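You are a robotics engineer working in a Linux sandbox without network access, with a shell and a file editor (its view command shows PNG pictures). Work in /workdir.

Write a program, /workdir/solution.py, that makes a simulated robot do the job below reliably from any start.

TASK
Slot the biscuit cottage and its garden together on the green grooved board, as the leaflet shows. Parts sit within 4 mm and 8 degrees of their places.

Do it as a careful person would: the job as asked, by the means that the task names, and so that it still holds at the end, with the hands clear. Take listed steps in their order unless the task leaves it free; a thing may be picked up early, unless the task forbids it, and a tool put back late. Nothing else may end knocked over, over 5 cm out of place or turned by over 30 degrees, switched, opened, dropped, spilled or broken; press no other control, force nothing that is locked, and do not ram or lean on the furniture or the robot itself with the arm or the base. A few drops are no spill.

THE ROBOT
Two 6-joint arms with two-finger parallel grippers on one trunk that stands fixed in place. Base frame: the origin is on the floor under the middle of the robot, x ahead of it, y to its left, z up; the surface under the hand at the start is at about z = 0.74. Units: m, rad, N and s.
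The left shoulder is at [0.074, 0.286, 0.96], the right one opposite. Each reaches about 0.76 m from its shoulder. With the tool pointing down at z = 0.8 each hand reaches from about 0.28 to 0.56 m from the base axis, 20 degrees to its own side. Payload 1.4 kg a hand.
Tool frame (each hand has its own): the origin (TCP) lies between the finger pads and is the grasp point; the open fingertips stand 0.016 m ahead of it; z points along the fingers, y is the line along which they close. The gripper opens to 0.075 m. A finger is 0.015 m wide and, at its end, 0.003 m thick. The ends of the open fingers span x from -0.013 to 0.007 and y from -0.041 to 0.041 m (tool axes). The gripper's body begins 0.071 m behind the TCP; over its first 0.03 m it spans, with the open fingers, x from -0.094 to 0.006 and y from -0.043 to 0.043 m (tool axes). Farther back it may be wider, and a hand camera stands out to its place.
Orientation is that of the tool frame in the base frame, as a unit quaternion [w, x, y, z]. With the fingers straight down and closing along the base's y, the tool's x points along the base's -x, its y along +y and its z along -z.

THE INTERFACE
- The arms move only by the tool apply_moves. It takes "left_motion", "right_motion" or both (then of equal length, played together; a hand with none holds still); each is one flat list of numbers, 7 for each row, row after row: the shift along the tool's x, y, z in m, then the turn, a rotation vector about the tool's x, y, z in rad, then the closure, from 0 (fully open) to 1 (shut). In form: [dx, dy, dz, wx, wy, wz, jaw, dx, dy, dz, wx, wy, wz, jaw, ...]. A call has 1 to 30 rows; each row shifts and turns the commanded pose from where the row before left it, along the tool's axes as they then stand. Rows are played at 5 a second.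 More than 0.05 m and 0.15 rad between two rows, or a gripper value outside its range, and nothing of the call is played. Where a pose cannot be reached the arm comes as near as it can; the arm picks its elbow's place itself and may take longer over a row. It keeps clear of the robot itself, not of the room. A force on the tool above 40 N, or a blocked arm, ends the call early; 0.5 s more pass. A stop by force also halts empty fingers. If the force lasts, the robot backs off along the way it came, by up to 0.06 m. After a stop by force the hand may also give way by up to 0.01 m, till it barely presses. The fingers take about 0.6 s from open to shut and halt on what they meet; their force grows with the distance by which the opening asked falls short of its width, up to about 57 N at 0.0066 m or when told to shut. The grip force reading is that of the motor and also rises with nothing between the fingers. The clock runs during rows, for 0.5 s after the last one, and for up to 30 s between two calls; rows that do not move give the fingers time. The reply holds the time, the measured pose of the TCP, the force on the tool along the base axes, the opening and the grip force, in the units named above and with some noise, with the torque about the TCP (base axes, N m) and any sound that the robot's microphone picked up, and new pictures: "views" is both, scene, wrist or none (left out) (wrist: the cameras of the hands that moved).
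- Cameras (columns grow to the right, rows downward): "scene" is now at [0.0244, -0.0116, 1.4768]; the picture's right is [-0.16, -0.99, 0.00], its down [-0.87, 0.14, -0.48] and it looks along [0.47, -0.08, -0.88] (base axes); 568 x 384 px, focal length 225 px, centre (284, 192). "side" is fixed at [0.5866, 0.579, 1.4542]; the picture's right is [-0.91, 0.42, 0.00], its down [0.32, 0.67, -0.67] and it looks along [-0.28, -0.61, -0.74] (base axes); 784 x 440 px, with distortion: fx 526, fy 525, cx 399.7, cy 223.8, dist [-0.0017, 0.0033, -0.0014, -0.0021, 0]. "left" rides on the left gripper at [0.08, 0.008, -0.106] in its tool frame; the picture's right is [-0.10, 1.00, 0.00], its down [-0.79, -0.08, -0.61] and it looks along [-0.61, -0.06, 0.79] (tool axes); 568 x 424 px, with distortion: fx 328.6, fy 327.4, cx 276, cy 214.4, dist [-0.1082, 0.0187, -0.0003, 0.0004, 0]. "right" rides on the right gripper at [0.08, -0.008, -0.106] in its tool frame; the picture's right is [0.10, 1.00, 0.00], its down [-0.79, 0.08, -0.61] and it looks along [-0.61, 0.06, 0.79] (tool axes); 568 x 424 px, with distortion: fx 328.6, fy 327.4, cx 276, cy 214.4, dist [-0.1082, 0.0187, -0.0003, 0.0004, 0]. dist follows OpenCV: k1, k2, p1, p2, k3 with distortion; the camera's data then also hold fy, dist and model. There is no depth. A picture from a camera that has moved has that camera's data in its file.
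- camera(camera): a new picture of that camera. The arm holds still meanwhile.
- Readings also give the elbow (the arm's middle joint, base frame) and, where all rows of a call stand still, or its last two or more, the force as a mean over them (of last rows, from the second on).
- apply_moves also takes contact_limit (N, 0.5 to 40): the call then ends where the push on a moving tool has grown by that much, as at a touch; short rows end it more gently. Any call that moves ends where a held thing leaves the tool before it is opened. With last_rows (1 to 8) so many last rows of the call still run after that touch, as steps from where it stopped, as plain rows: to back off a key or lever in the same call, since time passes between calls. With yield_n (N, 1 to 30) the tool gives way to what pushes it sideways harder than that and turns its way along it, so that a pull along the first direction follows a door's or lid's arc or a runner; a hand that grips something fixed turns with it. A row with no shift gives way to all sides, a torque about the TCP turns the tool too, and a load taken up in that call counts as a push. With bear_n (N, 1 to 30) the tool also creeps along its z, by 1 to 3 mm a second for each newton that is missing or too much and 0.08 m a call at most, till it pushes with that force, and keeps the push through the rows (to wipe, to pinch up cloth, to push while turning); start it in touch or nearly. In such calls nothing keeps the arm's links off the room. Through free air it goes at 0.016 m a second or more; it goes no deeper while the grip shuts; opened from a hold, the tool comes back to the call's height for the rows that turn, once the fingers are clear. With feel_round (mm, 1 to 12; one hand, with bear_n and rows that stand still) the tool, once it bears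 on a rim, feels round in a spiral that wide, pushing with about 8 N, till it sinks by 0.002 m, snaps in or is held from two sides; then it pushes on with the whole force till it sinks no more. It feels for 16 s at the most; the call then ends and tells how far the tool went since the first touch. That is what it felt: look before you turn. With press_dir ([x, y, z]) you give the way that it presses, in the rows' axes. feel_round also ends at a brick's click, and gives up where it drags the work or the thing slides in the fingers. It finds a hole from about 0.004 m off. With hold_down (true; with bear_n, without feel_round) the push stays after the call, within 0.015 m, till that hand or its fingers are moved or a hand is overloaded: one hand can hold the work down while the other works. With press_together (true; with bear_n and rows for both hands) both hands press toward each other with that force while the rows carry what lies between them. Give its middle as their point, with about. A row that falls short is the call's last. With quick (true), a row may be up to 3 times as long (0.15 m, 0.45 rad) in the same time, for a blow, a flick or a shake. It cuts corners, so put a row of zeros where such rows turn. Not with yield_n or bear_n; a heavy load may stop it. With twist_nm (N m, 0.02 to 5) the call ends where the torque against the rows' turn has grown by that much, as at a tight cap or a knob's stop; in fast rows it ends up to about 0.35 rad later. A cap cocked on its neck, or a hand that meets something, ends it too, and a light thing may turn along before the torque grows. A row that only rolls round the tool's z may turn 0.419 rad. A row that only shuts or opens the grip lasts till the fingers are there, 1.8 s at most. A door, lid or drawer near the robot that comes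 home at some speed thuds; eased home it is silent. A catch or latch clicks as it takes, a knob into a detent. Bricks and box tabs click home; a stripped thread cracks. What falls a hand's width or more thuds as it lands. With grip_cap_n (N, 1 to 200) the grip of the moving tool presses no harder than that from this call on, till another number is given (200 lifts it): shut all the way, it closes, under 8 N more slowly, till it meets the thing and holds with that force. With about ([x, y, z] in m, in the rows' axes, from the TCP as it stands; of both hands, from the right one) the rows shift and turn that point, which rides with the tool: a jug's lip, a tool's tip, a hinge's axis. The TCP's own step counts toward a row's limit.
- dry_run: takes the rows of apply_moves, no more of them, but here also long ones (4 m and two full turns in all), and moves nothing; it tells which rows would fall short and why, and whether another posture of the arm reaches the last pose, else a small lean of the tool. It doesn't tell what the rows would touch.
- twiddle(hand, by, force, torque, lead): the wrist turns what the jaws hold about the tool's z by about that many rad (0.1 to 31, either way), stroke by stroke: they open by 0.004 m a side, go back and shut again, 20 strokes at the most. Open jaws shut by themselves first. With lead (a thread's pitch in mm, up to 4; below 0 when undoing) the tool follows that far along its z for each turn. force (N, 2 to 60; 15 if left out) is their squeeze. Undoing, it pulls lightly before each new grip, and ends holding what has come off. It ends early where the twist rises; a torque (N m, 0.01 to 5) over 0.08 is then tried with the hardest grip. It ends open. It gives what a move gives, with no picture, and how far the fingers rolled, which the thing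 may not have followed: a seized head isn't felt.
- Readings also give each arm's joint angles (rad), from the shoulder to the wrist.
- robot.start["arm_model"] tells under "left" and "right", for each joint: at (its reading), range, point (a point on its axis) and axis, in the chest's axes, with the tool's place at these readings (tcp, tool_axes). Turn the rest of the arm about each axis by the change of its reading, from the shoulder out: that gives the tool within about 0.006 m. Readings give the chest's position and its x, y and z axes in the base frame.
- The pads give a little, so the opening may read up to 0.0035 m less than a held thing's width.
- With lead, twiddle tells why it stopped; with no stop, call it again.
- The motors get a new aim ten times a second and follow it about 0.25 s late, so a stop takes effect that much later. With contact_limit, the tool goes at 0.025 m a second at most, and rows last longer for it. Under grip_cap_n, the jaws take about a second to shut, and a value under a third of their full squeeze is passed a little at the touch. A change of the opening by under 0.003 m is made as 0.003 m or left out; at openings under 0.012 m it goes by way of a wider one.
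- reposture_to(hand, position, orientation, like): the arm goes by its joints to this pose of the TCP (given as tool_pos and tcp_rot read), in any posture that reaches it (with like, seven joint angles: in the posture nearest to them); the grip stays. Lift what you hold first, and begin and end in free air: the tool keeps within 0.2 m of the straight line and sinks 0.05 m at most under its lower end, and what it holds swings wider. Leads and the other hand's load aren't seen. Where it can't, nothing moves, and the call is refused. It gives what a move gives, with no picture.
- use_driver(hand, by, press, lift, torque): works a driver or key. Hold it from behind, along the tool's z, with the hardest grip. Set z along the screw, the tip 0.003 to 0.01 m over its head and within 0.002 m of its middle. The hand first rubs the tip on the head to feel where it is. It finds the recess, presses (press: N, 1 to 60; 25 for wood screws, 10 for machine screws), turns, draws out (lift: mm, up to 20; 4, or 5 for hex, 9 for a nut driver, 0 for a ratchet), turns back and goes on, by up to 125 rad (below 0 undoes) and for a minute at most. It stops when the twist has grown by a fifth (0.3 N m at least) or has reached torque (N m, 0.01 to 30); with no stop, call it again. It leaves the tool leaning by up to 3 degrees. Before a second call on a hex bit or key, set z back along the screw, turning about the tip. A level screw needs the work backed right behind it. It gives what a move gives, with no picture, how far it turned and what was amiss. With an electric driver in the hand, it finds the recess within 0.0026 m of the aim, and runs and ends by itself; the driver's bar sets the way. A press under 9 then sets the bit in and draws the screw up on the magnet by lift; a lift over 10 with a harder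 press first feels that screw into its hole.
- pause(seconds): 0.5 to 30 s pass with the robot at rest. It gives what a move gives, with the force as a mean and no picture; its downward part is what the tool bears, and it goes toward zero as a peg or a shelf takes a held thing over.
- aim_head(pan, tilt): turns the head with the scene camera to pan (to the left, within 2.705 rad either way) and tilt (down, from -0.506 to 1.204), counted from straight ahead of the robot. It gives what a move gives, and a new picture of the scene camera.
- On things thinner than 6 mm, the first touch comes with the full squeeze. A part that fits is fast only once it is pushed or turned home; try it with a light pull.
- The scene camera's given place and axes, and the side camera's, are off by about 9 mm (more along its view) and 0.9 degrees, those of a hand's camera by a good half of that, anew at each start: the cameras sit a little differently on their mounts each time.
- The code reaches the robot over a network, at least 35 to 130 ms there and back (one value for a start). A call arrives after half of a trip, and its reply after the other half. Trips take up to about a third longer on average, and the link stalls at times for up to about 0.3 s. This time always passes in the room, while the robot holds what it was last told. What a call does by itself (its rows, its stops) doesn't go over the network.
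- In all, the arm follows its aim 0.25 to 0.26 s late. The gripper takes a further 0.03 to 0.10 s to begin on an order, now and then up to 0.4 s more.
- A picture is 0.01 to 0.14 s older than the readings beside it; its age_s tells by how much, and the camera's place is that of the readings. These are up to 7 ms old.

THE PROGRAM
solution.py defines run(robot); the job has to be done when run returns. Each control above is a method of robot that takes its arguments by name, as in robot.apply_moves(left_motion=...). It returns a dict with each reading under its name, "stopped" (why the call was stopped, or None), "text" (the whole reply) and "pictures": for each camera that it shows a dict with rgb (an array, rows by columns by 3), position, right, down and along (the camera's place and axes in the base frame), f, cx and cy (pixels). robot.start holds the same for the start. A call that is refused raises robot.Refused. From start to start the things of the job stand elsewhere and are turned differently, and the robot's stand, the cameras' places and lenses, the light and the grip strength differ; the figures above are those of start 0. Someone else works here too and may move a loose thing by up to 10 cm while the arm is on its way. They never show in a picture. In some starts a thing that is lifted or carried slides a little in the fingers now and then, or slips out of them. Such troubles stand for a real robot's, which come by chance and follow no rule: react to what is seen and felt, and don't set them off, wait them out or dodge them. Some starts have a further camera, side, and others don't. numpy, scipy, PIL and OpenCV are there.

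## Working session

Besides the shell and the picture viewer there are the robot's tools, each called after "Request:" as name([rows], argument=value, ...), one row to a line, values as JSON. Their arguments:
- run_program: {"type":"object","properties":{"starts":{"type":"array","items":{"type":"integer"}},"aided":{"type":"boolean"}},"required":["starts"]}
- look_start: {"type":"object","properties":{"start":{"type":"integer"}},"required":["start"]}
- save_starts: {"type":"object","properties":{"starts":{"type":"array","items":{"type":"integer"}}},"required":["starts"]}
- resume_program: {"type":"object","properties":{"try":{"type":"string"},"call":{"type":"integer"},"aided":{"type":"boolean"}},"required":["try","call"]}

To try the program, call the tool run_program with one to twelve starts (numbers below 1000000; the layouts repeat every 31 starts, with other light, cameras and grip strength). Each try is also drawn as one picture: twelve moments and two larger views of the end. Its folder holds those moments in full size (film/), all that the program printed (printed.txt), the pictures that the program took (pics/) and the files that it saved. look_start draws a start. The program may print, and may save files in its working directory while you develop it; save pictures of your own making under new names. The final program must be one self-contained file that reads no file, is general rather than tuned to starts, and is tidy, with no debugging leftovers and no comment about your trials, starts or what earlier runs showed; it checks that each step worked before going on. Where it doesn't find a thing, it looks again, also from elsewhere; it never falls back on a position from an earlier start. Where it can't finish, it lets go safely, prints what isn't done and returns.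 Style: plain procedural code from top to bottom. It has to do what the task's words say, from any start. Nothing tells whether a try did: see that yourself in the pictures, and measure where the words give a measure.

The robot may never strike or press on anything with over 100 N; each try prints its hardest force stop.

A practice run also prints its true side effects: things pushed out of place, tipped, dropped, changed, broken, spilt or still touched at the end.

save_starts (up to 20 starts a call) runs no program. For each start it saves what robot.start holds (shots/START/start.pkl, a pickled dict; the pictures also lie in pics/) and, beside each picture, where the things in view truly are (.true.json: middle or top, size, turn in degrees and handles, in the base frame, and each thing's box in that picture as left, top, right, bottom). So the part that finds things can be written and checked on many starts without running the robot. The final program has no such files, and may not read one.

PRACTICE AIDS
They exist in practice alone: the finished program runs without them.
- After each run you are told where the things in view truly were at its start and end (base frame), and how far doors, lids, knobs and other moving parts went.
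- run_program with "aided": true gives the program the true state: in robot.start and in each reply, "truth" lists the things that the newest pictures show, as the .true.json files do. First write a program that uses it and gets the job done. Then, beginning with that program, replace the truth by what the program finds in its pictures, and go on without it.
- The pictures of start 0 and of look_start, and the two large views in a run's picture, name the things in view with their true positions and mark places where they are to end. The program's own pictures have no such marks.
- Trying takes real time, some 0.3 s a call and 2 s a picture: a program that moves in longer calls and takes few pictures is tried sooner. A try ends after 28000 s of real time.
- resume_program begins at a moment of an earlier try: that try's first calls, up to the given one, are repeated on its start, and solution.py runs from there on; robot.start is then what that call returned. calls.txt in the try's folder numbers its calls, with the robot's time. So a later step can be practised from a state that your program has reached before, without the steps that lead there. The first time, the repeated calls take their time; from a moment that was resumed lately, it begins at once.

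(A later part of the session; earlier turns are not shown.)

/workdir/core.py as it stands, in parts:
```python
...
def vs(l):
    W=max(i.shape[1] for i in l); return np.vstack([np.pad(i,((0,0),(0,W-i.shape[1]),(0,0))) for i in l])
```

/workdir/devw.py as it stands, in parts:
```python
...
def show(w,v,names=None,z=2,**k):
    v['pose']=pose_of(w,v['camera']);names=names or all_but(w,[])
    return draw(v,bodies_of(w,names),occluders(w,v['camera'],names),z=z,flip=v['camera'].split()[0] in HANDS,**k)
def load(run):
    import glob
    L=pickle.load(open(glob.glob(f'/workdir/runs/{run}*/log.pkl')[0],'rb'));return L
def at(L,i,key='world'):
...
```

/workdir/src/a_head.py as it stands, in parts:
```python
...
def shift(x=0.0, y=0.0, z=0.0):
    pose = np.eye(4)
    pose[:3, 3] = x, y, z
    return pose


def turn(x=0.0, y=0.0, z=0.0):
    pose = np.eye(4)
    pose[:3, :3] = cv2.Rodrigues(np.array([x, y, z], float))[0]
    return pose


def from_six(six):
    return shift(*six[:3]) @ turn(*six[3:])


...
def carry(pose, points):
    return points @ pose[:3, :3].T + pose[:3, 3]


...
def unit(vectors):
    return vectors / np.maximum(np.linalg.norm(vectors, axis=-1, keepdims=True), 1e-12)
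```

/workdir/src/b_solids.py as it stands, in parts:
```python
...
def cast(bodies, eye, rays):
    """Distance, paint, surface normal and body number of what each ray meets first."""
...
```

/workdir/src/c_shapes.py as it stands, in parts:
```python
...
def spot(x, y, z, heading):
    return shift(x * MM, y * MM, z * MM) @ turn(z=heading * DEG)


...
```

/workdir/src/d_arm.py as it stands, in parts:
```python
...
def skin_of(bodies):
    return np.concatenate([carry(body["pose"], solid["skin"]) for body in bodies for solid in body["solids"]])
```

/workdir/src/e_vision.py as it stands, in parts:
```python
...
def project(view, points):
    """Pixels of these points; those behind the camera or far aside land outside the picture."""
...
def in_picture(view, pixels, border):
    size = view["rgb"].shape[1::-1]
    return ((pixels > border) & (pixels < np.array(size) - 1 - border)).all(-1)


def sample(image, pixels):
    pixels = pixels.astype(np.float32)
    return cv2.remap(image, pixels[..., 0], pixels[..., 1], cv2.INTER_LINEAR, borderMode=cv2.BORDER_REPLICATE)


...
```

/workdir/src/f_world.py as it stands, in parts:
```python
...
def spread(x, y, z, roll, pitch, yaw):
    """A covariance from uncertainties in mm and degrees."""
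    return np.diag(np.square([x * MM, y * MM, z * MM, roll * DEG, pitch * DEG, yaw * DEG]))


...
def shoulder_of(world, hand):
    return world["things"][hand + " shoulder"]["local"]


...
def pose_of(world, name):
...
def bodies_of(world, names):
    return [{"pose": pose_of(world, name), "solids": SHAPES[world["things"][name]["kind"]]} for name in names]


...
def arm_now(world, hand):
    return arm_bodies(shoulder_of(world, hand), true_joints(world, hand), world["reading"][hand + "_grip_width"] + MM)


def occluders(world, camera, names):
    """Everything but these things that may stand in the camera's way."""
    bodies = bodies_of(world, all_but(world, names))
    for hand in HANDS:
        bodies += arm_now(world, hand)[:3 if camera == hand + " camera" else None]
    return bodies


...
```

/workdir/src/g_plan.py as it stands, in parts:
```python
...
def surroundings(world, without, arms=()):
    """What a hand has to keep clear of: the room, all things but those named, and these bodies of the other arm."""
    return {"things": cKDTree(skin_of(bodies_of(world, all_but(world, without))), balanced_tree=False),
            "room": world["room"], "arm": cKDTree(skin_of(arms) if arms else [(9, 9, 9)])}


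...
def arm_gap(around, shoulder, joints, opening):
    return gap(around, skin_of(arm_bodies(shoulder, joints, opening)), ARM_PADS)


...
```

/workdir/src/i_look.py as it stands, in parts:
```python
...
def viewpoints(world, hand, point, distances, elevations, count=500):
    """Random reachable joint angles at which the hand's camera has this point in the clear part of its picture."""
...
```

```bash
cd /workdir && cat solution.py core.py devrun.py devw.py ed.py fake.py plantest.py lib0.py; ls runs runs/011*
```

```text
import sys; sys.path.insert(0,'/workdir')
import devrun,core
from devrun import say,f,six
def body(robot):
    w=core.new_world(robot)
    say('survey',core.survey(w))
    for n in core.children(w,None): say(n,six(core.to_six(core.pose_of(w,n))))
    for k in core.ORDER:
        if not core.build(w,k): say('FAILED',k);break
    for h in core.HANDS: core.park(w,h)
def run(robot): devrun.main(robot,body)
import glob
for _f in sorted(glob.glob('/workdir/src/*.py')): exec(compile(open(_f).read(),_f,'exec'))
np.set_printoptions(suppress=True,linewidth=200)
def draw(view,movers,others,res=None,z=3,crop=None,flip=True):
    im=cv2.resize(view['rgb'].clip(0,255).astype('u1')[...,::-1],None,fx=z,fy=z,interpolation=cv2.INTER_CUBIC)
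    e=visible_edges(view,movers,others)
    if e is not None:
        px=project(view,e['points']); f,c=find_edges(view,e,px,2.5); m=((f-px)*e['across']).sum(1)
        for p,a,cc,mm in zip(px,e['across'],c,m):
            t=np.array([a[1],-a[0]])*.7; col=(255,0,0) if cc>.2 and abs(mm)<1.1 else (255,0,255)
            cv2.line(im,tuple((((p-t+.5)*z-.5)*16).astype(int)),tuple((((p+t+.5)*z-.5)*16).astype(int)),col,1,cv2.LINE_AA,4)
    if flip: im=im[::-1,::-1]
    if crop is not None: im=im[crop[1]*z:crop[3]*z,crop[0]*z:crop[2]*z]
    return im
def toolpose(r,h):
    T=np.eye(4);q=r[h+'_tcp_rot'];T[:3,:3]=Rotation.from_quat([*q[1:],q[0]]).as_matrix();T[:3,3]=r[h+'_tool_pos'];return T

def plot(series,w=300,h=300,lim=None):
    im=np.full((h,w,3),255,'u1');a=np.concatenate(series);lo,hi=lim or (a.min(),a.max())
    for g in range(int(np.ceil(lo/5))*5,int(hi)+1,5): y=int(h-1-(g-lo)/(hi-lo)*(h-1));cv2.line(im,(0,y),(w,y),(220,220,220));cv2.putText(im,str(g),(0,y),0,.35,(0,0,0))
    for s,c in zip(series,((0,0,0),(255,0,0),(0,0,255),(0,160,0))):
        P=np.c_[np.linspace(15,w-5,len(s)),h-1-(s-lo)/(hi-lo)*(h-1)].astype(int);cv2.polylines(im,[P],False,c,1,cv2.LINE_AA)
        for p in P: cv2.circle(im,tuple(p),2,c,-1)
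    return im

def hs(l):
    H=max(i.shape[0] for i in l); return np.hstack([np.pad(i,((0,H-i.shape[0]),(0,0),(0,0))) for i in l])
def vs(l):
    W=max(i.shape[1] for i in l); return np.vstack([np.pad(i,((0,0),(0,W-i.shape[1]),(0,0))) for i in l])
"""dev wrapper: logs world snapshots at each picture, and prints what the helpers do"""
import sys,time,copy,pickle
import core
from core import *
LOG=[];T0=time.time()
def say(*a): print('%4d'%(time.time()-T0),*a,flush=True)
def snap(w): return copy.deepcopy({k:v for k,v in w.items() if k not in('robot','reading','lens')})|{'reading':{k:v for k,v in w['reading'].items() if k not in('pictures','arm_model')}}
def f(x,k=1e3,n=1): return np.round(np.asarray(x,float)*k,n)
def six(x): return '%s %s'%(f(x[:3]),f(x[3:],1/DEG))
class Spy:
    def __init__(s,r): s.r=r;s.start=r.start;s.Refused=r.Refused;s.n=0;s.truth=None
    def __getattr__(s,k):
        def call(**a):
            r=getattr(s.r,k)(**a);s.n+=1;s.last=r
            if r.get('truth'): s.truth=r['truth']
            ex=[l for l in r['text'].split('\n') if 'sound' in l or 'reach' in l]
            if r.get('stopped') or ex: say('  !! call',s.n,k,r.get('stopped'),ex)
            return r
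        return call
def wrap(name,after):
    g=getattr(core,name)
    def h(*a,**k):
        r=g(*a,**k);after(r,*a,**k);return r
    setattr(core,name,h)
def _look(v,w,c):
    pic=dict(w['robot'].last['pictures'][c]);pic['rgb']=cv2.imencode('.png',pic['rgb'])[1]
    LOG.append({'world':snap(w),'camera':c,'pic':pic,'call':w['robot'].n,'truth':w['robot'].truth});v['no']=len(LOG)-1
wrap('look',_look)
_track=core.track
def track_(w,v,name,*a,**k):
    b=inv(pose_of(w,v['camera']))@pose_of(w,name);l=w['things'][name]['local'].copy();r=_track(w,v,name,*a,**k)
    say('   pic',v.get('no'),v['camera'][:5],name,None if r is None else round(r,2),'rel',f(np.linalg.norm(to_six(inv(b)@inv(pose_of(w,v['camera']))@pose_of(w,name))[:3])),'own',six(to_six(inv(l)@w['things'][name]['local'])))
    if 'no' in v: LOG[v['no']]['after']=snap(w)
    return r
core.track=track_
wrap('travel',lambda r,w,h,*a,**k:say('  travel',h,r,f(pose_of(w,h)[:3,3],1,3),'lead',six(core.lead_of(w,h)),'call',w['robot'].n))
def main(robot,body):
    out=sys.stdout;sys.stdout=open('dev.txt','w',buffering=1)
    try: body(Spy(robot))
    except Exception:
        import traceback;traceback.print_exc(file=sys.stdout);traceback.print_exc(file=out)
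    finally: pickle.dump(LOG,open('log.pkl','wb'));sys.stdout=out
def desc(p):
    T=p['grip']['tool'];return '%s %s %s%+d at %s tilt %d cost %.1f to %s %s'%(p['pick']['name'],p['hand'],'face' if p['grip']['face'] else 'edge',round(np.degrees(np.arctan2(T[2,0],-T[2,2]))),f(T[:3,3],n=0),round(to_six(p['place']['tilt'])[3]/DEG),p['cost'],p['place']['parent'],f(p['place']['local'][:2,3],n=0))
_take=core.take
def take_(w,p):
    say('TAKE',desc(p),'call',w['robot'].n);r=_take(w,p);say(' took',r,w['reading'][p['hand']+'_grip_width'],'call',w['robot'].n);return r
core.take=take_
def _set(r,w,p):
    n=p['pick']['name'];k=w['things'][n]['kind'];say(' set',r,n,'misfit',f(min(core.misfit(w,n,q) for q in PLACES[k]),1),'call',w['robot'].n,'t',w['reading']['t'])
wrap('set_in',_set)
_off=core.offset_from;TR=[]
def off_(w,n,t,way):
    r=_off(w,n,t,way);h=w['things'][n]['parent'];e='%.1f/%.1f/%.0f'%(r[0]*1e3,r[1]*1e3,-(pose_of(w,h)[:3,:3]@core.lead_of(w,h)[:3])@way*1e3)
    if not TR or TR[-1]!=e: TR.append(e)
    return r
core.offset_from=off_
def _low(r,*a): say('  lower',r,' '.join(TR));TR.clear()
wrap('lower',_low)
def _reach(r,w,h,g,*a): say('   reach',r,six(to_six(inv(g)@pose_of(w,h))),'call',w['robot'].n)
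wrap('reach',_reach)
from core import *
from lib0 import start,truth
import pickle
def kind_of(t): return t['name'].replace(' biscuit','').replace('grooved ','')
def rack_pose(T,rack):
    ks={k for k,*_ in RACK_GROOVES[rack]};P=[t for t in T if kind_of(t) in ks]
    yaw=np.median([t['yaw'] for t in P]);R=turn(z=yaw*DEG)
    u=[t for t in P if sum(k==kind_of(t) for k,*_ in RACK_GROOVES[rack])==sum(kind_of(q)==kind_of(t) for q in P)]
    c=np.mean([t['centre'] for t in u],0);m=np.mean([(x,y,0) for k,x,y,_ in RACK_GROOVES[rack] if k in map(kind_of,u)],0)*MM
    return shift(*(c-carry(R,m))[:2],TABLE_Z)@R
class Fake:
    def __init__(s,st): s.start=st
def true_world(st,T=None,robot=None,s=(.5,.4)):
    T=T or st['truth'];w=new_world(robot or Fake(st));n=0
    for t in T:
        p=shift(*t['centre'][:2],TABLE_Z)@turn(z=t['yaw']*DEG)
        if kind_of(t)=='board': put(w,'board','board',None,p,on_table(*s))
        if kind_of(t)=='roof': n+=1;put(w,f'roof {n}','roof',None,p,on_table(*s))
    for r in RACK_GROOVES: put_rack(w,r,rack_pose(T,r),on_table(*s))
    return w
def view_of(w,r,c):
    v=make_view(r['pictures'][c]);v['camera']=c+' camera'
    if c not in HANDS and v['camera'] not in w['things']: put(w,v['camera'],None,None,v['pose'],HEAD_ERROR)
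    v['pose']=pose_of(w,v['camera']);return v
def show(w,v,names=None,z=2,**k):
    v['pose']=pose_of(w,v['camera']);names=names or all_but(w,[])
    return draw(v,bodies_of(w,names),occluders(w,v['camera'],names),z=z,flip=v['camera'].split()[0] in HANDS,**k)
def load(run):
    import glob
    L=pickle.load(open(glob.glob(f'/workdir/runs/{run}*/log.pkl')[0],'rb'));return L
def at(L,i,key='world'):
    import copy
    e=L[i];w=copy.deepcopy(e.get(key,e['world']));p=dict(e['pic']);p['rgb']=cv2.imdecode(p['rgb'],1)
    v=make_view(p);v['camera']=e['camera']+' camera';v['pose']=pose_of(w,v['camera'])
    w['lens']={}
    for h in HANDS:
        q=dict(next(x for x in L if x['camera']==h)['pic']);q['rgb']=cv2.imdecode(q['rgb'],1);w['lens'][h]=make_view(q)
    return w,v
def sub(f,*pairs):
    s=open('/workdir/src/'+f).read()
    for a,b in pairs:
        assert s.count(a)==1,(f,s.count(a),a)
        s=s.replace(a,b)
    open('/workdir/src/'+f,'w').write(s)
def redo(f,start,end,new):
    s=open('/workdir/src/'+f).read();a=s.index(start);b=s.index(end,a+1) if end else len(s)
    open('/workdir/src/'+f,'w').write(s[:a]+new+s[b:])
"""a kinematic stand-in for the robot, to shake out plain errors before a real run"""
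from devw import *
import core,devrun,sys
class Bot:
    Refused=RuntimeError
    def __init__(s,n):
        s.start=start(n);s.T={h:read_pose(s.start,h) for h in HANDS};s.wd={h:.075 for h in HANDS};s.t=0;s.s=n;s.rows=0
    def reply(s):
        r={'stopped':None,'text':'','t':s.t}
        for h in HANDS:
            q=Rotation.from_matrix(s.T[h][:3,:3]).as_quat();r|={h+'_tool_pos':s.T[h][:3,3],h+'_tcp_rot':np.roll(q,1),h+'_grip_width':s.wd[h]}
        return r
    def apply_moves(s,**k):
        for h in HANDS:
            for row in np.reshape(k.get(h+'_motion',[]),(-1,7)):
                assert np.linalg.norm(row[:3])<.05 and np.linalg.norm(row[3:6])<.15
                s.T[h]=s.T[h]@from_six(row[:6]);s.wd[h]=max((1-row[6])*.075,0) if row[6]<1 else s.held;s.t+=.2
                if leeway(joints_for(SHOULDER[h],s.T[h]))<-.01: print('LIMIT',h,joints_for(SHOULDER[h],s.T[h]))
        s.t+=.5;return s.reply()
    def camera(s,camera): return {'text':'','pictures':{camera:s.start['pictures'][camera]}}
def go(n):
    b=Bot(n);r=devrun.Spy(b);w=true_world(b.start,truth(n),r);mark_room(w);g=pose_of(w,'garden rack')[:3,3]
    for i,(dx,dy) in enumerate(((-.17,.03),(.05,-.14))): put(w,f'gumdrop {i+1}','gumdrop',None,shift(max(g[0]+dx,.22),g[1]+dy,.74),on_table(1,1))
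    core.track=lambda *a,**k:1.;t=core.take
    def take(w,p): b.held=p['grip']['width'];return t(w,p)
    core.take=take
    for h in HANDS: core.park(w,h);core.calibrate(w,h);core.park(w,h)
    for k in ORDER: print('BUILT',k,core.build(w,k))
    core.take=t
if __name__=='__main__': go(int(sys.argv[1]))
from devw import *
import time,sys
from multiprocessing import Pool
def desc(kind,p):
    T=p['grip']['tool'];lean=np.degrees(np.arctan2(T[2,0],-T[2,2]))
    t=to_six(p['place']['tilt'])[3]/DEG
    return '%s%s%s%+03d%s %.1f'%(kind[:2],p['hand'][0].upper(),'f' if p['grip']['face'] else 'e',round(lean),'t%d'%-round(t) if abs(t)>1 else '',p['cost'])
def one(s):
    st=start(s);w=true_world(st,truth(s));mark_room(w);rng=np.random.default_rng(s+int(sys.argv[1])*100)
    for h in HANDS: w['bias'][h+' error']=rng.normal(0,.025,6)*(s>=0)
    g=pose_of(w,'garden rack')[:3,3]
    for i,(dx,dy) in enumerate(((-.17,.03),(.05,-.14))): put(w,f'gumdrop {i+1}','gumdrop',None,shift(max(g[0]+dx,.22),g[1]+dy,.74),on_table(1,1))
    out=[];t0=time.time()
    for kind in ORDER:
        free=list(PLACES[kind]);names=[n for n,t in w['things'].items() if t['kind']==kind]
        while free:
            if kind=='roof' and len(free)==1:
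                T=w['things'][names[0]]['local']
                if T[0,3]<.25: T[0,3]=.28
            ps=[plan_route(w,kind,names,pl) for pl in free]
            k=int(np.argmax([p['cost'] if p else 99 for p in ps]));p=ps[k];n=p['pick']['name'] if p else names[0];o=''
            if p and p['place']['local'] is not free[k]:
                put(w,n,kind,p['place']['parent'],p['place']['local'],GROOVE_PLAY);o=desc(kind,p)+'>';p=plan_route(w,kind,[n],free[k])
            put(w,n,kind,'board',free.pop(k),GROOVE_PLAY);names.remove(n)
            if not p or o or p['cost']>2.5: out.append(o+(desc(kind,p) if p else kind[:2]+' ******'))
    b=pose_of(w,'board')
    return '%2d %.2f %4d '%(s,b[0,3],np.degrees(np.arctan2(b[1,0],b[0,0])))+'|'.join(out)+' %ds'%(time.time()-t0)
if __name__=='__main__':
    for l in Pool(2).imap(one,list(map(int,sys.argv[2:])) or range(31)): print(l,flush=True)
import json,glob,pickle,numpy as np
def truth(s):
    T={}
    for f in sorted(glob.glob(f'/workdir/shots/{s}/pics/*.true.json')):
        for t in json.load(open(f))['things']:
            T[(t['name'],tuple(t['centre']))]=t
    return list(T.values())
def start(s): return pickle.load(open(f'/workdir/shots/{s}/start.pkl','rb'))
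import cv2
def ray(p,u,v):
    K=np.array([[p['f'],0,p['cx']],[0,p.get('fy',p['f']),p['cy']],[0,0,1]])
    d=np.array(p.get('dist',np.zeros(5)),float)
    x,y=cv2.undistortPoints(np.array([[[u,v]]],float),K,d)[0,0]
    return x*np.array(p['right'])+y*np.array(p['down'])+np.array(p['along'])
def onz(p,u,v,z):
    r=ray(p,u,v); o=np.array(p['position']); return o+r*(z-o[2])/r[2]
def loadpic(path):
    p=json.load(open(path[:-4]+'.json')); p['rgb']=cv2.imread(path)[...,::-1].copy()
    for k in ('position','right','down','along'): p[k]=np.array(p[k])
    return p
def tri(obs):
    A=np.zeros((3,3));b=np.zeros(3)
    for p,u,v in obs:
        r=ray(p,u,v);r/=np.linalg.norm(r);M=np.eye(3)-np.outer(r,r);A+=M;b+=M@p['position']
    return np.linalg.solve(A,b)
runs:
002_start1
004_start3
005_start3
006_start5
007_start15
007_start22
007_start5
008_start28
009_start22
009_start5
010_start2
011_start2
011_start7

runs/011_start2:
calls.txt
dev.txt
film
film.png
log.pkl
pics
printed.txt
solution.py

runs/011_start7:
calls.txt
dev.txt
film
film.png
log.pkl
pics
printed.txt
solution.py
```

```bash
cd /workdir && cat runs/011_start2/dev.txt; echo ------; cat runs/011_start7/dev.txt | tail -60
```

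```text
   1   travel left True [0.25  0.349 0.99 ] lead [-0.1  0.7  0.3] [ 0.3 -0.3  0.4] call 1
   2   travel right True [ 0.251 -0.319  0.991] lead [ 0.9 -0.7  0.3] [-0.3 -0.3  0. ] call 2
   7    pic 0 scene board 0.53 rel 5.8 own [ 0.3  0.2 -0. ] [0.  0.  2.1]
  10    pic 0 scene house rack 0.73 rel 4.4 own [-0.4  2.1  0. ] [-0.   0.   1.3]
  12    pic 0 scene garden rack 0.72 rel 3.3 own [ 2.2 -0.5 -0. ] [0.  0.  1.4]
  13    pic 0 scene roof 1 0.83 rel 5.1 own [-1.8  2.5  0. ] [-0.  -0.  -2.3]
  13    pic 0 scene roof 2 0.82 rel 2.4 own [-0.8  1.5  0. ] [-0.  -0.  -0.3]
  14    pic 0 scene gumdrop 1 None rel 0.0 own [0. 0. 0.] [0. 0. 0.]
  14    pic 0 scene gumdrop 2 1.0 rel 1.6 own [-1.1 -0.7 -0. ] [ 0. -0.  0.]
  21   travel left True [ 0.355 -0.039  0.892] lead [ 1.  -0.7  1.7] [0.  0.1 0. ] call 5
  22    pic 1 left  board 0.73 rel 16.8 own [ 0.9 -0.1  0. ] [-0.   0.   0.1]
  24   travel left True [0.373 0.041 0.846] lead [-0.8  0.3 -0.4] [0.5 0.  0.3] call 7
  25    pic 2 left  board 0.78 rel 7.3 own [ 0.1 -0.9  0. ] [ 0.  -0.   0.1]
  27   travel left True [0.424 0.07  0.883] lead [1.2 0.6 1.2] [ 0.4  0.  -0. ] call 9
  27    pic 3 left  board 0.84 rel 8.4 own [-0.8 -0.8  0. ] [ 0. -0. -0.]
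  29   travel left True [ 0.403 -0.034  0.896] lead [-0.4 -0.4  0.5] [0.1 0.3 0.3] call 11
  30    pic 4 left  board 0.8 rel 3.4 own [-0.1  0.1 -0. ] [-0.  -0.  -0.1]
  32   travel left True [0.395 0.013 0.837] lead [ 1.1  2.  -2.2] [-0.4 -0.2  0.1] call 13
  33    pic 5 left  board 0.85 rel 1.8 own [ 0.1 -0.2  0. ] [-0. -0.  0.]
  37   travel left True [0.253 0.349 0.989] lead [-0.3 -0.6 -2.1] [ 0.3 -0.6 -0.4] call 16
  43   travel right True [0.411 0.03  0.894] lead [-0.9 -1.2  1.4] [-0.3  0.3 -0.4] call 18
  44    pic 6 right board 0.8 rel 19.2 own [-0.1 -0.5  0. ] [-0.  -0.  -0.1]
  47   travel right True [ 0.336 -0.036  0.826] lead [ 0.2 -0.5 -1.3] [ 0.5 -0.3  0.2] call 20
  48    pic 7 right board 0.72 rel 7.4 own [0.2 0.  0. ] [-0.  0.  0.]
  51   travel right True [ 0.411 -0.056  0.89 ] lead [-0.6  0.1  0.9] [-0.   0.1  0.2] call 22
  52    pic 8 right board 0.85 rel 11.6 own [ 1. -0. -0.] [-0.  0.  0.]
  55   travel right True [ 0.36  -0.061  0.84 ] lead [ 1.   0.9 -1.5] [-0.2  0.2  0.2] call 24
  56    pic 9 right board 0.82 rel 5.6 own [ 0.  -0.5 -0. ] [-0.   0.  -0.1]
  58   travel right True [0.363 0.017 0.892] lead [ 0.3 -0.4  1.6] [ 0.  -0.3 -0.2] call 26
  59    pic 10 right board 0.87 rel 1.0 own [-0. -0.  0.] [-0.  0. -0.]
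  61   travel right True [ 0.239 -0.321  0.993] lead [2.7 0.4 0.6] [-0.3  0.4 -0. ] call 28
  67   travel left True [0.413 0.228 0.864] lead [-0.4 -2.4 -0.4] [0.4 0.  0.1] call 30
  68    pic 11 left  house rack 0.81 rel 3.2 own [ 0.1 -0.7 -0. ] [ 0.   0.  -0.3]
  71   travel right True [ 0.418 -0.3    0.845] lead [-1.9 -1.1  1. ] [-0.2 -0.3  0.2] call 32
  73    pic 12 right garden rack 0.76 rel 4.8 own [ 1.   0.1 -0. ] [ 0. -0. -0.]
  83   travel left True [0.258 0.315 0.837] lead [0.3 0.3 1.5] [ 0.1  0.6 -0.4] call 36
  84    pic 13 left  roof 1 0.95 rel 3.4 own [0.1 0.8 0. ] [ 0.  -0.  -0.6]
  88   travel left True [0.36  0.209 0.868] lead [-1.9 -1.1  2.9] [-0.2 -0.4  0.2] call 38
  89    pic 14 left  roof 2 0.88 rel 0.6 own [ 0.  -0.1 -0. ] [ 0.  -0.  -0.3]
  93   travel right True [ 0.49  -0.367  0.84 ] lead [-0.8  1.6  2.1] [ 0.   0.5 -0.5] call 40
  94    pic 15 right gumdrop 1 0.61 rel 4.1 own [-3.2 -1.6  0. ] [0.  0.  8.1]
  97   travel right True [ 0.298 -0.123  0.864] lead [-1.2  0.8  3. ] [-0.4 -0.1  0.2] call 42
  98    pic 16 right gumdrop 2 0.69 rel 3.5 own [-3.4 -1.4  0. ] [ -0.   -0.  -22.9]
  98 survey True
  98 board [429.8 -12.4 740. ] [ -0.    0.  -93.7]
  98 house rack [513.5 224.9 740. ] [  0.  -0. -89.]
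  98 garden rack [ 475.5 -275.5  740. ] [  0.   -0.  -88.7]
  98 roof 1 [255.5 252.  740. ] [ 0.  -0.  87.1]
  98 roof 2 [370.5 224.  740. ] [ 0.  -0.  79.6]
  98 gumdrop 1 [ 500.8 -399.6  740. ] [0.  0.  7.8]
  98 gumdrop 2 [ 262.7 -132.7  740. ] [ -0.   -0.  -22.9]
  98 TAKE cleft tree 8 right face-7 at [-11.   0.  58.] tilt 0 cost 0.0 to board [84. 56.] call 43
 101   travel right True [ 0.521 -0.307  0.859] lead [-2.2  0.5  2.1] [-0.1 -0.2  0.4] call 44
 102    pic 17 right garden rack 0.76 rel 3.2 own [ 0.4  0.3 -0. ] [-0. -0.  0.]
 104    reach True [-0.1 -0.1  2.1] [-0.2  0.   0.1] call 47
 105    reach True [-0.7 -1.6  1.9] [ 0.4 -0.1  0.1] call 49
 107    reach True [-0.2 -0.5  1.4] [-0.2 -0.2 -0.2] call 51
 112    reach True [-0.4  0.4 -1.1] [-0.1  0.1  0. ] call 54
 112  took True 0.0073 call 54
 124   travel right True [ 0.48  -0.113  0.826] lead [-0.4  0.2  4.5] [-0.3  0.1 -0.3] call 56
 127    pic 18 right board 0.8 rel 1.3 own [-0.1  0.1 -0. ] [-0. -0.  0.]
 127    pic 18 right cleft tree 8 0.66 rel 1.7 own [ 1.3 -0.2 -0.5] [ 0.1 -0.7 -0. ]
 137   lower False 24.6/2.0/4 12.7/1.1/3 8.3/1.6/-0 10.9/1.7/-1 11.0/1.1/-1 11.1/0.7/-2 7.5/0.4/3 7.3/0.2/6
 139    reach True [0.5 0.5 2.6] [-0.5  0.4  0.1] call 66
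 141    pic 19 right board 0.81 rel 1.1 own [ 0.   0.1 -0. ] [-0. -0.  0.]
 141    pic 19 right cleft tree 8 0.65 rel 0.5 own [-0.4 -0.1 -0. ] [-0.1  0.3  0. ]
 150   lower False 18.6/1.8/-6 17.5/0.9/-3 15.6/0.7/-1 12.1/3.1/3 7.8/0.8/3 7.2/1.9/10 7.4/1.2/14
 153    reach True [0.8 0.2 1.8] [-0.4 -0.   0. ] call 76
 155    pic 20 right board 0.8 rel 0.8 own [-0.  0. -0.] [-0.  0.  0.]
 155    pic 20 right cleft tree 8 0.63 rel 0.2 own [-0.2 -0.  -0. ] [-0.   0.1  0. ]
 165   lower False 19.2/1.4/-5 17.2/1.3/-2 16.8/1.0/1 16.2/1.1/3 13.4/1.0/2 13.4/1.3/3 8.1/1.6/-1 9.0/1.4/-3 7.9/0.7/3 7.3/1.1/7
 168    reach True [-1.3 -0.3 -0.3] [ 0.1  0.1 -0.1] call 88
 170    pic 21 right board 0.82 rel 0.4 own [-0.  0.  0.] [-0. -0.  0.]
 170    pic 21 right cleft tree 8 0.72 rel 0.2 own [-0.1  0.  -0.1] [ 0.   0.1 -0. ]
 179   lower False 21.0/0.7/-3 19.0/1.6/2 15.5/1.4/4 12.4/0.8/2 7.4/1.0/5 7.5/1.0/13 7.4/1.1/16
 183    reach True [ 0.2  0.1 -0.7] [-0.2  0.1 -0. ] call 98
 183  set False cleft tree 8 misfit [21.7  0.2] call 98 t 205.4
 183 FAILED cleft tree
 185   travel left True [0.256 0.35  0.994] lead [ 2.2 -0.6  0.9] [0.5 0.  0.2] call 99
 190   travel right True [ 0.24  -0.32   0.994] lead [ 2.8 -0.8  0.5] [0.2 0.3 0.4] call 100
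------
  76    pic 14 left  roof 2 0.9 rel 3.0 own [1.2 0.5 0. ] [-0.  -0.  -0.5]
  79   travel left True [0.316 0.088 0.829] lead [ 0.8 -2.4 -0.3] [ 0.5 -0.   0.1] call 36
  80    pic 15 left  gumdrop 1 0.54 rel 2.1 own [-0.7 -0.7  0. ] [0.  0.  3.9]
  83   travel right True [ 0.354 -0.242  0.822] lead [-1.   0.4 -0.5] [-0.7 -0.2 -0.5] call 38
  84    pic 16 right gumdrop 2 0.74 rel 1.8 own [-1.6 -1.   0. ] [ 0.  -0.   9.2]
  84 survey True
  84 board [470.7 -34.3 740. ] [ -0.    0.  -86.2]
  84 house rack [561.6 223.1 740. ] [  0.   -0.  -83.9]
  84 garden rack [ 536.7 -318.7  740. ] [ -0.   -0.  -82.3]
  84 roof 1 [323.5 198.1 740. ] [ 0.   0.  98.3]
  84 roof 2 [415.3 270.  740. ] [-0.  -0.  98.5]
  84 gumdrop 1 [308.2  66.1 740. ] [0.  0.  3.9]
  84 gumdrop 2 [ 364.4 -270.   740. ] [ 0.  -0.   9.2]
  84 TAKE cleft tree 8 right edge-28 at [-0. -3. 63.] tilt 0 cost 0.9 to board [84. 56.] call 39
  88   travel right True [ 0.568 -0.363  0.851] lead [2.1 1.5 2. ] [-0.3  0.2  0.2] call 41
  90    pic 17 right garden rack 0.79 rel 3.1 own [ 0.4  0.6 -0. ] [ 0.  -0.  -0.1]
  90    reach True [-2.8  0.2 -3.9] [ 0.2 -0.3 -0.3] call 42
  91    reach True [ 2.7 -0.4  1.2] [-0.1  0.1 -0.1] call 43
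  92    reach True [ 0.6 -0.4 -0.6] [-0.2  0.1 -0.1] call 44
  97    reach True [ 1.3  0.4 -1.1] [-0.   0.3  0. ] call 47
  97  took True 0.0387 call 47
 101   travel right True [ 0.532 -0.115  0.835] lead [-0.  -0.8  2. ] [ 0.4 -0.   0.5] call 48
 103    pic 18 right board 0.67 rel 1.2 own [-0.   0.1  0. ] [-0.  0.  0.]
 104    pic 18 right cleft tree 8 0.62 rel 5.6 own [ 1.3  2.9 -4.5] [-13.2  -1.6  -2.3]
 116   lower False 17.5/8.8/2 5.8/2.1/-6 12.0/1.8/-6 12.0/0.9/-6 13.1/1.0/-4 15.0/2.2/-1 15.1/1.9/-0 13.7/0.4/-0 8.1/0.4/2 4.2/4.3/6 4.1/4.5/9
 120    reach True [ 1.3 -0.3 -1. ] [ 0.3  0.5 -0.2] call 61
 121    pic 19 right board 0.67 rel 1.5 own [-0.   0.1 -0. ] [-0.  0.  0.]
 121    pic 19 right cleft tree 8 0.61 rel 5.5 own [-0.2  5.4 -0.3] [ 2.6 -0.1 -0.1]
 128   lower True 20.7/4.6/-7 21.7/5.2/0 15.3/0.3/2 6.9/1.1/2 4.8/3.6/6 3.4/4.8/8 3.3/4.4/11
 132    reach True [ 0.3  0.7 -1.9] [-0.2  0.5 -0. ] call 71
 133    pic 20 right board 0.54 rel 2.4 own [-0.7  0.6 -0. ] [ 0.   0.  -0.4]
 133    pic 20 right cleft tree 8 0.84 rel 2.9 own [-0.6 -1.  -2.7] [-7.3 -0.9 -3.5]
 133  set True cleft tree 8 misfit [4.8 8.2] call 72 t 154.5
 133 TAKE cleft tree 8 right face+42 at [-11.   0.  58.] tilt 0 cost 0.7 to board [84. 56.] call 72
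 138   travel right True [ 0.545 -0.099  0.848] lead [-0.5 -0.1 -0.2] [0.1 0.5 0.7] call 74
 139    pic 21 right board 0.56 rel 2.5 own [ 0.5 -0.7  0. ] [ 0.  -0.  -0.1]
 141    reach True [-0.6 -0.4 -0.1] [0.  0.1 0.3] call 77
 143    reach True [10.   2.2 -8.4] [-0.4  1.5 -1.1] call 79
 146    reach True [ 21.3   2.6 -18.7] [-0.8  4.  -1. ] call 82
 152    reach True [-0.1  0.5 -2.2] [-0.4 -0.8 -0.1] call 86
 152  took False 0.0239 call 86
 152 TAKE cleft tree 8 right face+35 at [-11.   0.  58.] tilt 0 cost 0.7 to board [84. 56.] call 86
 154   travel right True [ 0.542 -0.102  0.852] lead [-0.9  2.3  2.5] [ 0.1 -0.2  0.1] call 87
 155    pic 22 right board 0.61 rel 1.2 own [-0.1 -0.1  0. ] [ 0. -0.  0.]
 156    reach True [ 0.1  0.6 -0.3] [-0.2  0.3 -0.1] call 89
 159    reach True [ 8.   2.8 -9.3] [-0.8  1.7 -0.5] call 91
 162    reach True [ 18.9   3.8 -21.9] [-1.4  4.  -0.8] call 94
 167    reach True [-2.1 -0.5  2.2] [-0.  -1.   0.1] call 98
 167  took False 0.0239 call 98
 168 TAKE cleft tree 8 right face+35 at [-11.   0.  58.] tilt 0 cost 0.7 to board [84. 56.] call 98
 170   travel right True [ 0.542 -0.102  0.849] lead [1.1 1.5 0.5] [0.1 0.5 0. ] call 99
 172    pic 23 right board 0.57 rel 1.1 own [-0.1 -0.   0. ] [ 0. -0.  0.]
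 173    reach True [ 0.7  0.8 -0.4] [-0.3 -0.  -0.2] call 101
 175    reach True [ 8.4  1.3 -8.2] [-0.4  1.6 -0.3] call 103
 177    reach True [ 19.    2.9 -21.5] [-1.2  3.9 -1.1] call 106
 183    reach True [-1.5  0.8  0.1] [ 0.1 -0.9  0. ] call 110
 183  took False 0.0239 call 110
 183 FAILED cleft tree
 185   travel left True [0.251 0.346 0.99 ] lead [ 3.1  1.  -0.3] [-0.1  0.4  0.1] call 111
 188   travel right True [ 0.24  -0.32   0.993] lead [ 0.8 -1.  -0.6] [-0.1  0.5 -0.2] call 112
```

View /workdir/runs/011_start2/film.png

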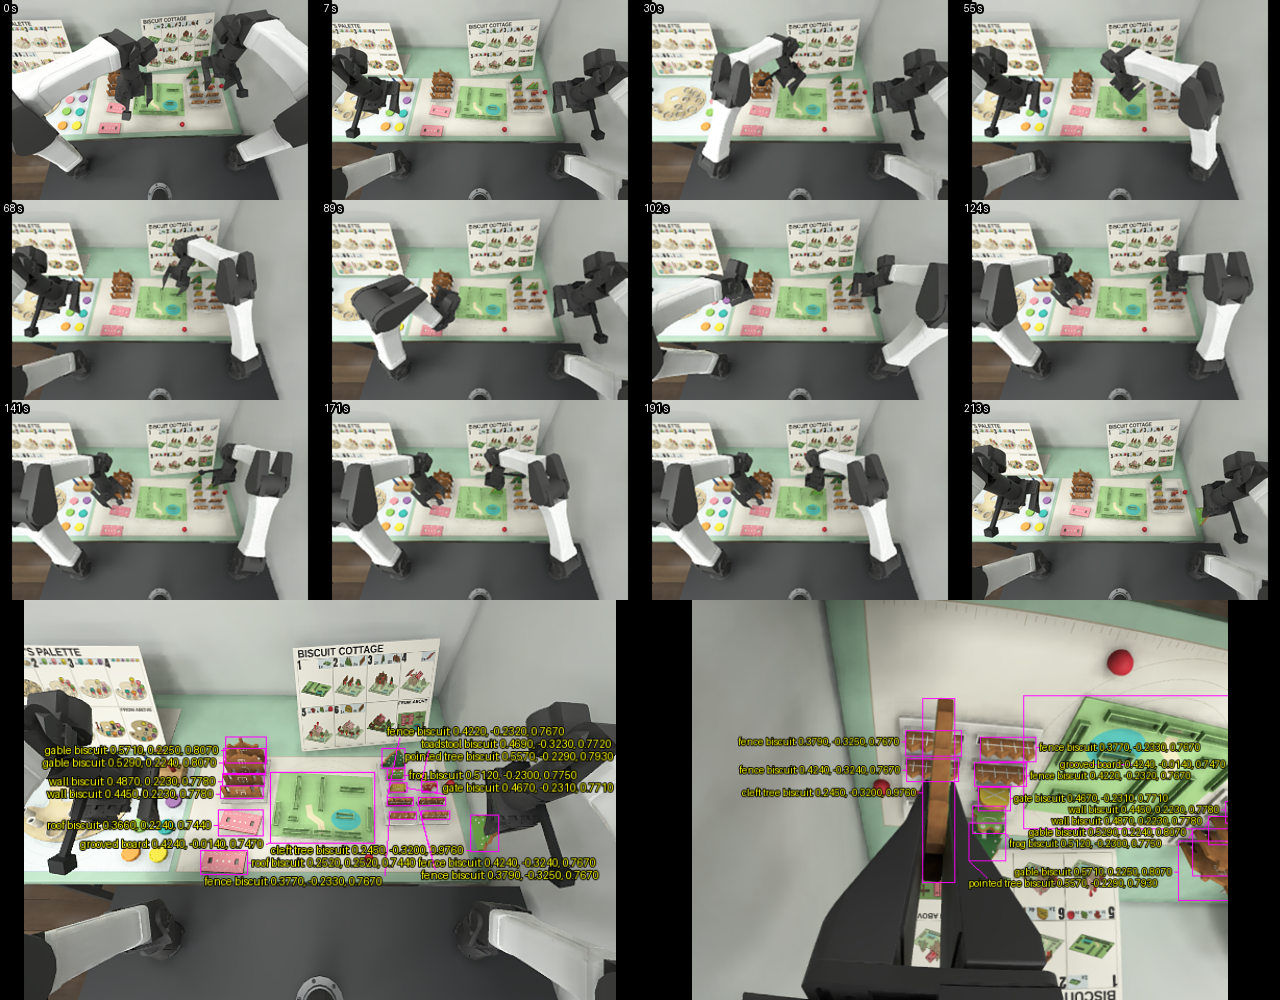

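```bash
cd /workdir && cat > t.py <<'E'
from devw import *
L=load('011_start2')
ims=[]
for i in (18,19,20,21):
    w,v=at(L,i,'after')
    B=pose_of(w,'board');P=pose_of(w,'cleft tree 8')
    T={t['name']:t for t in L[i]['truth']}
    tb=T['grooved board'];tp=T['cleft tree biscuit']
    Bt=shift(*tb['centre'][:2],TABLE_Z)@turn(z=tb['yaw']*DEG)
    print(i,'est',carry(inv(B@PLACES['cleft tree'][0]),carry(P,np.array([0,0,.036])))*1e3,'true',carry(inv(Bt@PLACES['cleft tree'][0]),np.array(tp['centre']))*1e3,tp, tb['yaw'],np.degrees(np.arctan2(B[1,0],B[0,0])))
    if i in(18,21): ims.append(show(w,v,z=2))
cv2.imwrite('v/a.png',vs(ims))
import time
w,v=at(L,18)
import core
core.travel=lambda *a,**k:True
t=time.time()
hand='left';names=['cleft tree 8']
movers=bodies_of(w,names);around=surroundings(w,[],arm_now(w,'right'))
for d,e in (((.17,.26),(20,65)),((.2,.35),(15,65))):
    vp=viewpoints(w,hand,skin_of(movers).mean(0),d,e,2000)
    print(len(vp),sorted(round(arm_gap(around,shoulder_of(w,hand),j,.075)*1e3) for j,_ in vp),time.time()-t)
E
OMP_NUM_THREADS=1 python t.py
```

```text
18 est [ 1.59745789  1.08620239 60.62124164] true [ 2.99050489  0.72604162 62.        ] {'name': 'cleft tree biscuit', 'centre': [0.474, -0.105, 0.807], 'size': [0.072, 0.008, 0.072], 'yaw': 86.0, 'tilt': 0, 'foot_top_z': [0.771, 0.843]} -94.0 -93.69015178067467
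19 est [ 0.1841442  -1.41172517 54.55425023] true [ 1.20464621 -2.40616347 55.        ] {'name': 'cleft tree biscuit', 'centre': [0.471, -0.103, 0.8], 'size': [0.072, 0.008, 0.072], 'yaw': 86.0, 'tilt': 1, 'foot_top_z': [0.764, 0.837]} -94.0 -93.68049952750539
20 est [ 0.58874633 -0.9495009  55.19536147] true [ 1.13488973 -1.40859942 56.        ] {'name': 'cleft tree biscuit', 'centre': [0.472, -0.103, 0.801], 'size': [0.072, 0.008, 0.072], 'yaw': 86.0, 'tilt': 1, 'foot_top_z': [0.765, 0.837]} -94.0 -93.67536259405266
21 est [-0.70697616  0.25653989 57.01870679] true [ 0.06756921 -0.48079185 59.        ] {'name': 'cleft tree biscuit', 'centre': [0.473, -0.102, 0.804], 'size': [0.072, 0.008, 0.072], 'yaw': 86.0, 'tilt': 0, 'foot_top_z': [0.768, 0.84]} -94.0 -93.6673428646348
261 [-31, -31, -31, -31, -30, -30, -30, -30, -30, -30, -30, -30, -29, -29, -29, -29, -29, -29, -29, -29, -29, -29, -29, -29, -29, -29, -29, -29, -28, -28, -28, -28, -28, -28, -28, -28, -28, -28, -28, -28, -28, -28, -28, -28, -28, -28, -28, -28, -27, -27, -27, -27, -27, -27, -27, -27, -27, -27, -27, -26, -26, -26, -26, -26, -26, -26, -26, -26, -26, -26, -26, -25, -25, -25, -25, -25, -25, -25, -25, -25, -24, -24, -24, -24, -24, -24, -24, -24, -24, -24, -24, -24, -23, -23, -23, -23, -23, -23, -23, -23, -23, -23, -23, -23, -23, -23, -23, -23, -23, -23, -23, -23, -23, -23, -23, -23, -23, -23, -22, -22, -22, -22, -22, -22, -22, -22, -22, -22, -22, -22, -22, -22, -22, -22, -22, -22, -22, -22, -22, -22, -22, -21, -21, -21, -21, -21, -21, -21, -21, -21, -21, -21, -21, -21, -21, -21, -21, -21, -21, -21, -21, -21, -21, -20, -20, -20, -20, -20, -20, -20, -20, -20, -20, -20, -20, -20, -20, -19, -19, -19, -19, -19, -19, -19, -19, -19, -19, -19, -19, -19, -19, -19, -19, -19, -19, -18, -18, -18, -17, -17, -17, -17, -17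, -17, -17, -15, -15, -15, -15, -14, -14, -13, -13, -13, -12, -12, -12, -12, -11, -11, -11, -11, -10, -10, -10, -9, -9, -9, -8, -8, -8, -7, -7, -6, -4, -4, -4, -4, -3, -3, -3, -3, -3, -3, -2, -1, 0, 0, 0, 1, 2, 2, 3, 3, 4, 5, 5, 5, 8, 10, 12] 1.9389877319335938
279 [-32, -31, -31, -30, -30, -30, -29, -29, -29, -29, -29, -29, -29, -29, -28, -28, -28, -28, -28, -28, -28, -28, -27, -27, -27, -27, -27, -27, -27, -27, -27, -27, -27, -27, -27, -26, -26, -26, -26, -26, -26, -26, -26, -26, -26, -25, -25, -25, -25, -25, -25, -25, -25, -24, -24, -24, -24, -24, -23, -23, -23, -23, -23, -23, -23, -22, -22, -22, -22, -22, -22, -22, -22, -22, -22, -22, -22, -22, -22, -21, -21, -21, -21, -21, -21, -21, -21, -21, -21, -20, -20, -20, -20, -20, -20, -20, -20, -20, -20, -20, -20, -19, -19, -19, -19, -19, -19, -19, -19, -19, -19, -18, -18, -18, -18, -17, -17, -17, -17, -16, -16, -16, -16, -16, -16, -15, -15, -14, -14, -14, -13, -13, -13, -13, -12, -12, -12, -12, -11, -11, -10, -8, -7, -7, -6, -5, -5, -4, -4, -4, -4, -4, -4, -3, -2, -2, -2, -2, -2, -1, -1, -1, -1, -1, 0, 0, 0, 0, 0, 0, 0, 0, 0, 1, 1, 1, 2, 2, 2, 2, 4, 4, 5, 5, 5, 6, 6, 6, 6, 6, 7, 7, 7, 8, 8, 8, 8, 8, 8, 8, 9, 9, 9, 9, 10, 10, 10, 10, 11, 11, 11, 11, 12, 13, 13, 13, 14, 14, 14, 14, 15, 15, 15, 16, 17, 17, 17, 18, 18, 19, 21, 21, 22, 23, 23, 23, 24, 24, 26, 27, 27, 27, 27, 27, 28, 29, 31, 31, 31, 31, 31, 31, 32, 32, 32, 35, 35, 35, 35, 36, 37, 38, 38, 39, 39, 40, 40, 40, 40, 40, 40, 40, 40, 40, 40, 40, 40, 40, 40] 3.370072841644287
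```

View /workdir/v/a.png

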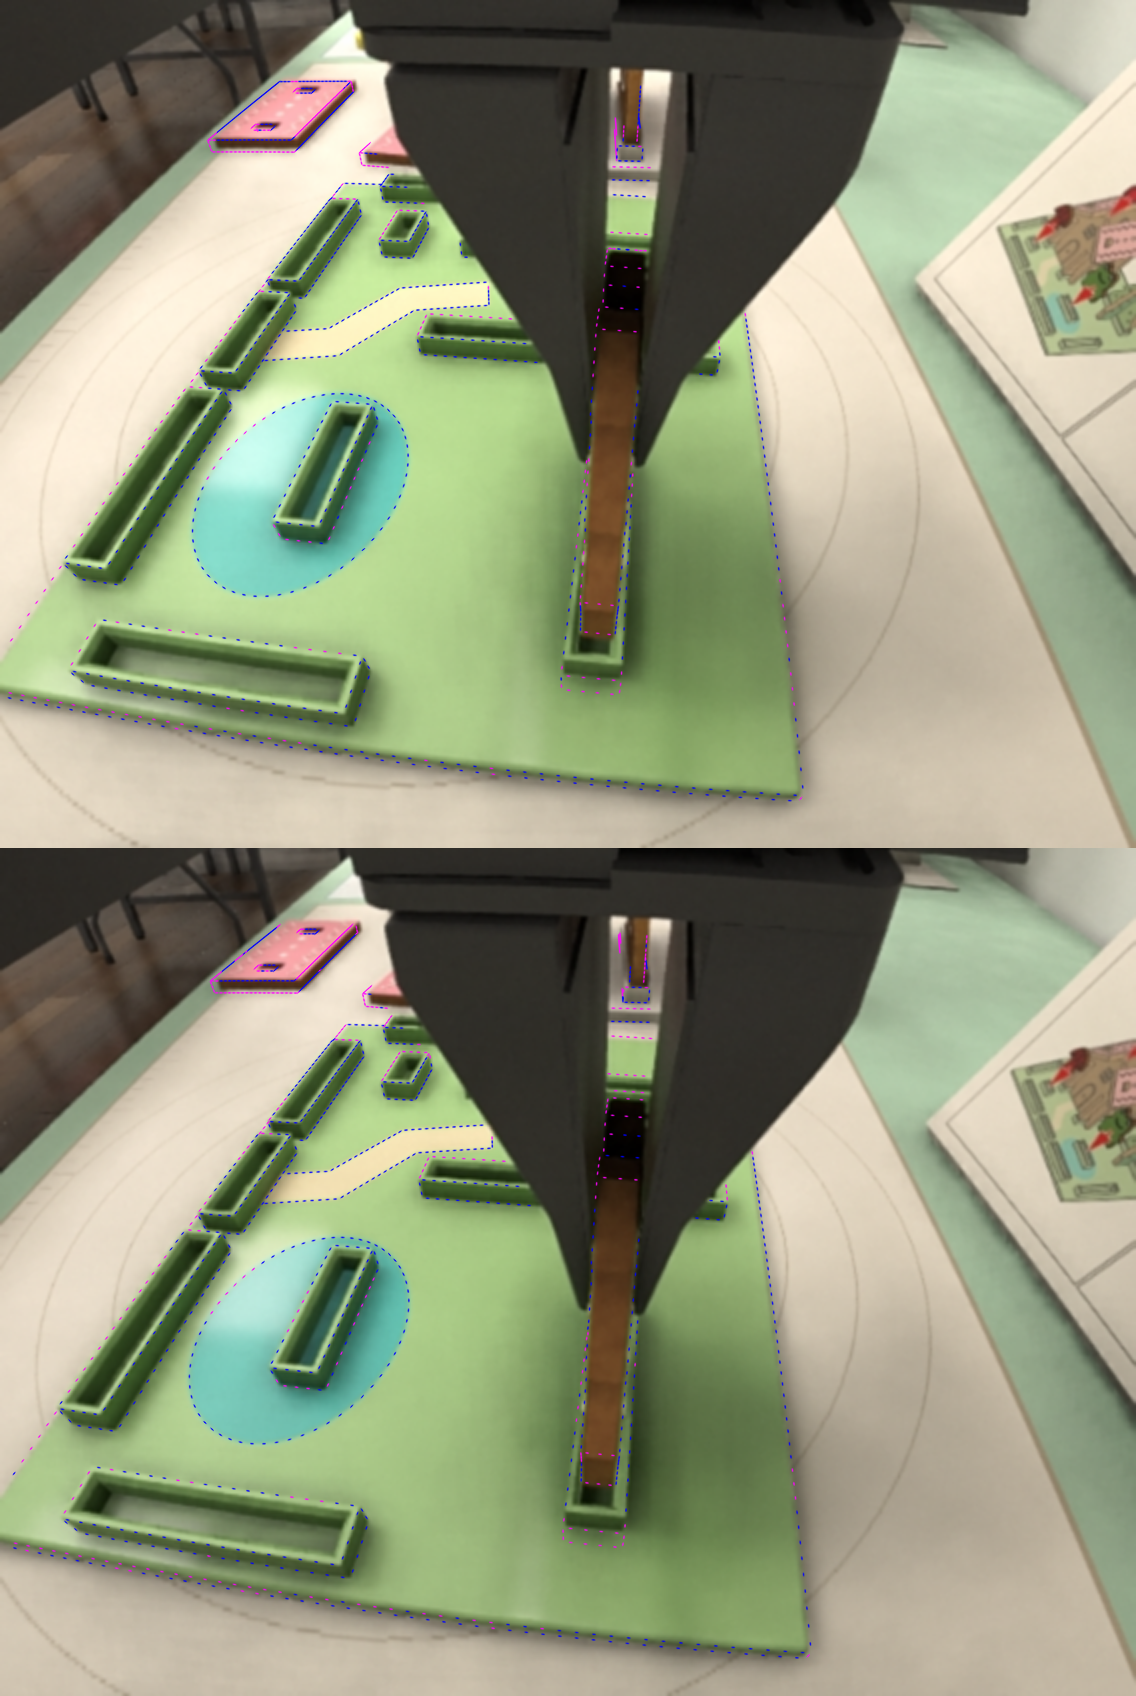

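```bash
cd /workdir && cat > t.py <<'E'
from devw import *
V=[]
for run,idx in (('011_start2',range(1,11)),('011_start7',range(2,12))):
    L=load(run)
    for i in idx:
        w,v=at(L,i,'after')
        B=pose_of(w,'board');bodies=bodies_of(w,['board'])
        r=fit(v,bodies,occluders(w,v['camera'],['board']),B,spread(2,2,2,1,1,1))
        if r and r['share']>.65: V.append((v,B@from_six(r['six']),occluders(w,v['camera'],['board'])))
print(len(V))
S=8
rows=[]
for kind,x,y,h in BOARD_GROOVES:
    F=spot(x,y,LAWN_TOP+RAIL,h)
    u=np.arange(-64,64,1/S)*MM;t=np.arange(11,-11,-1/S)*MM
    P=np.stack(np.meshgrid(u,t,[0]),-1)[:,:,0]
    acc=[]
    for v,B,o in V:
        W=carry(B@F,P.reshape(-1,3));px=project(v,W).reshape(*P.shape[:2],2)
        c=carry(B@F,np.array([[-GROOVE_LENGTH[kind]/2e3-.004,0,0],[0,0,0],[GROOVE_LENGTH[kind]/2e3+.004,0,0]]))
        eye=v['pose'][:3,3]
        if not in_picture(v,project(v,c),5).all() or (cast(o,eye,unit(c-eye))[3]>=0).any(): continue
        im=sample(v['rgb'],px);acc.append(im/np.percentile(im,90,axis=(0,1))*[170,220,150])
    im=np.mean(acc,0).clip(0,255).astype('u1')[...,::-1].copy()
    g=np.mean(acc,0)[...,1];Lh=GROOVE_LENGTH[kind]/2
    pu=g[int(9*S):int(13*S)].mean(0);pt=g[:,int((64-Lh+7)*S):int((64+Lh-7)*S)].mean(1)
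    def peak(p,ax,c,r): m=np.abs(ax*1e3-c)<r;q=np.maximum(p[m]-p[m].min()-.6*np.ptp(p[m]),0);return (q*ax[m]).sum()/q.sum()*1e3
    for k in range(-60,61,5): cv2.line(im,(int((64+k)*S),0),(int((64+k)*S),6+6*(k%10==0)),(0,0,255))
    for s in(-1,1): cv2.line(im,(int((64+s*Lh)*S),20),(int((64+s*Lh)*S),40),(255,0,0));cv2.line(im,(500,int((11+s*7.35)*S)),(524,int((11+s*7.35)*S)),(255,0,0))
    cv2.putText(im,f'{kind} {len(acc)}',(2,170),0,.5,(0,0,0));rows.append(im)
cv2.imwrite('v/a.png',vs(rows))
E
OMP_NUM_THREADS=1 python t.py
```

```text
19
```

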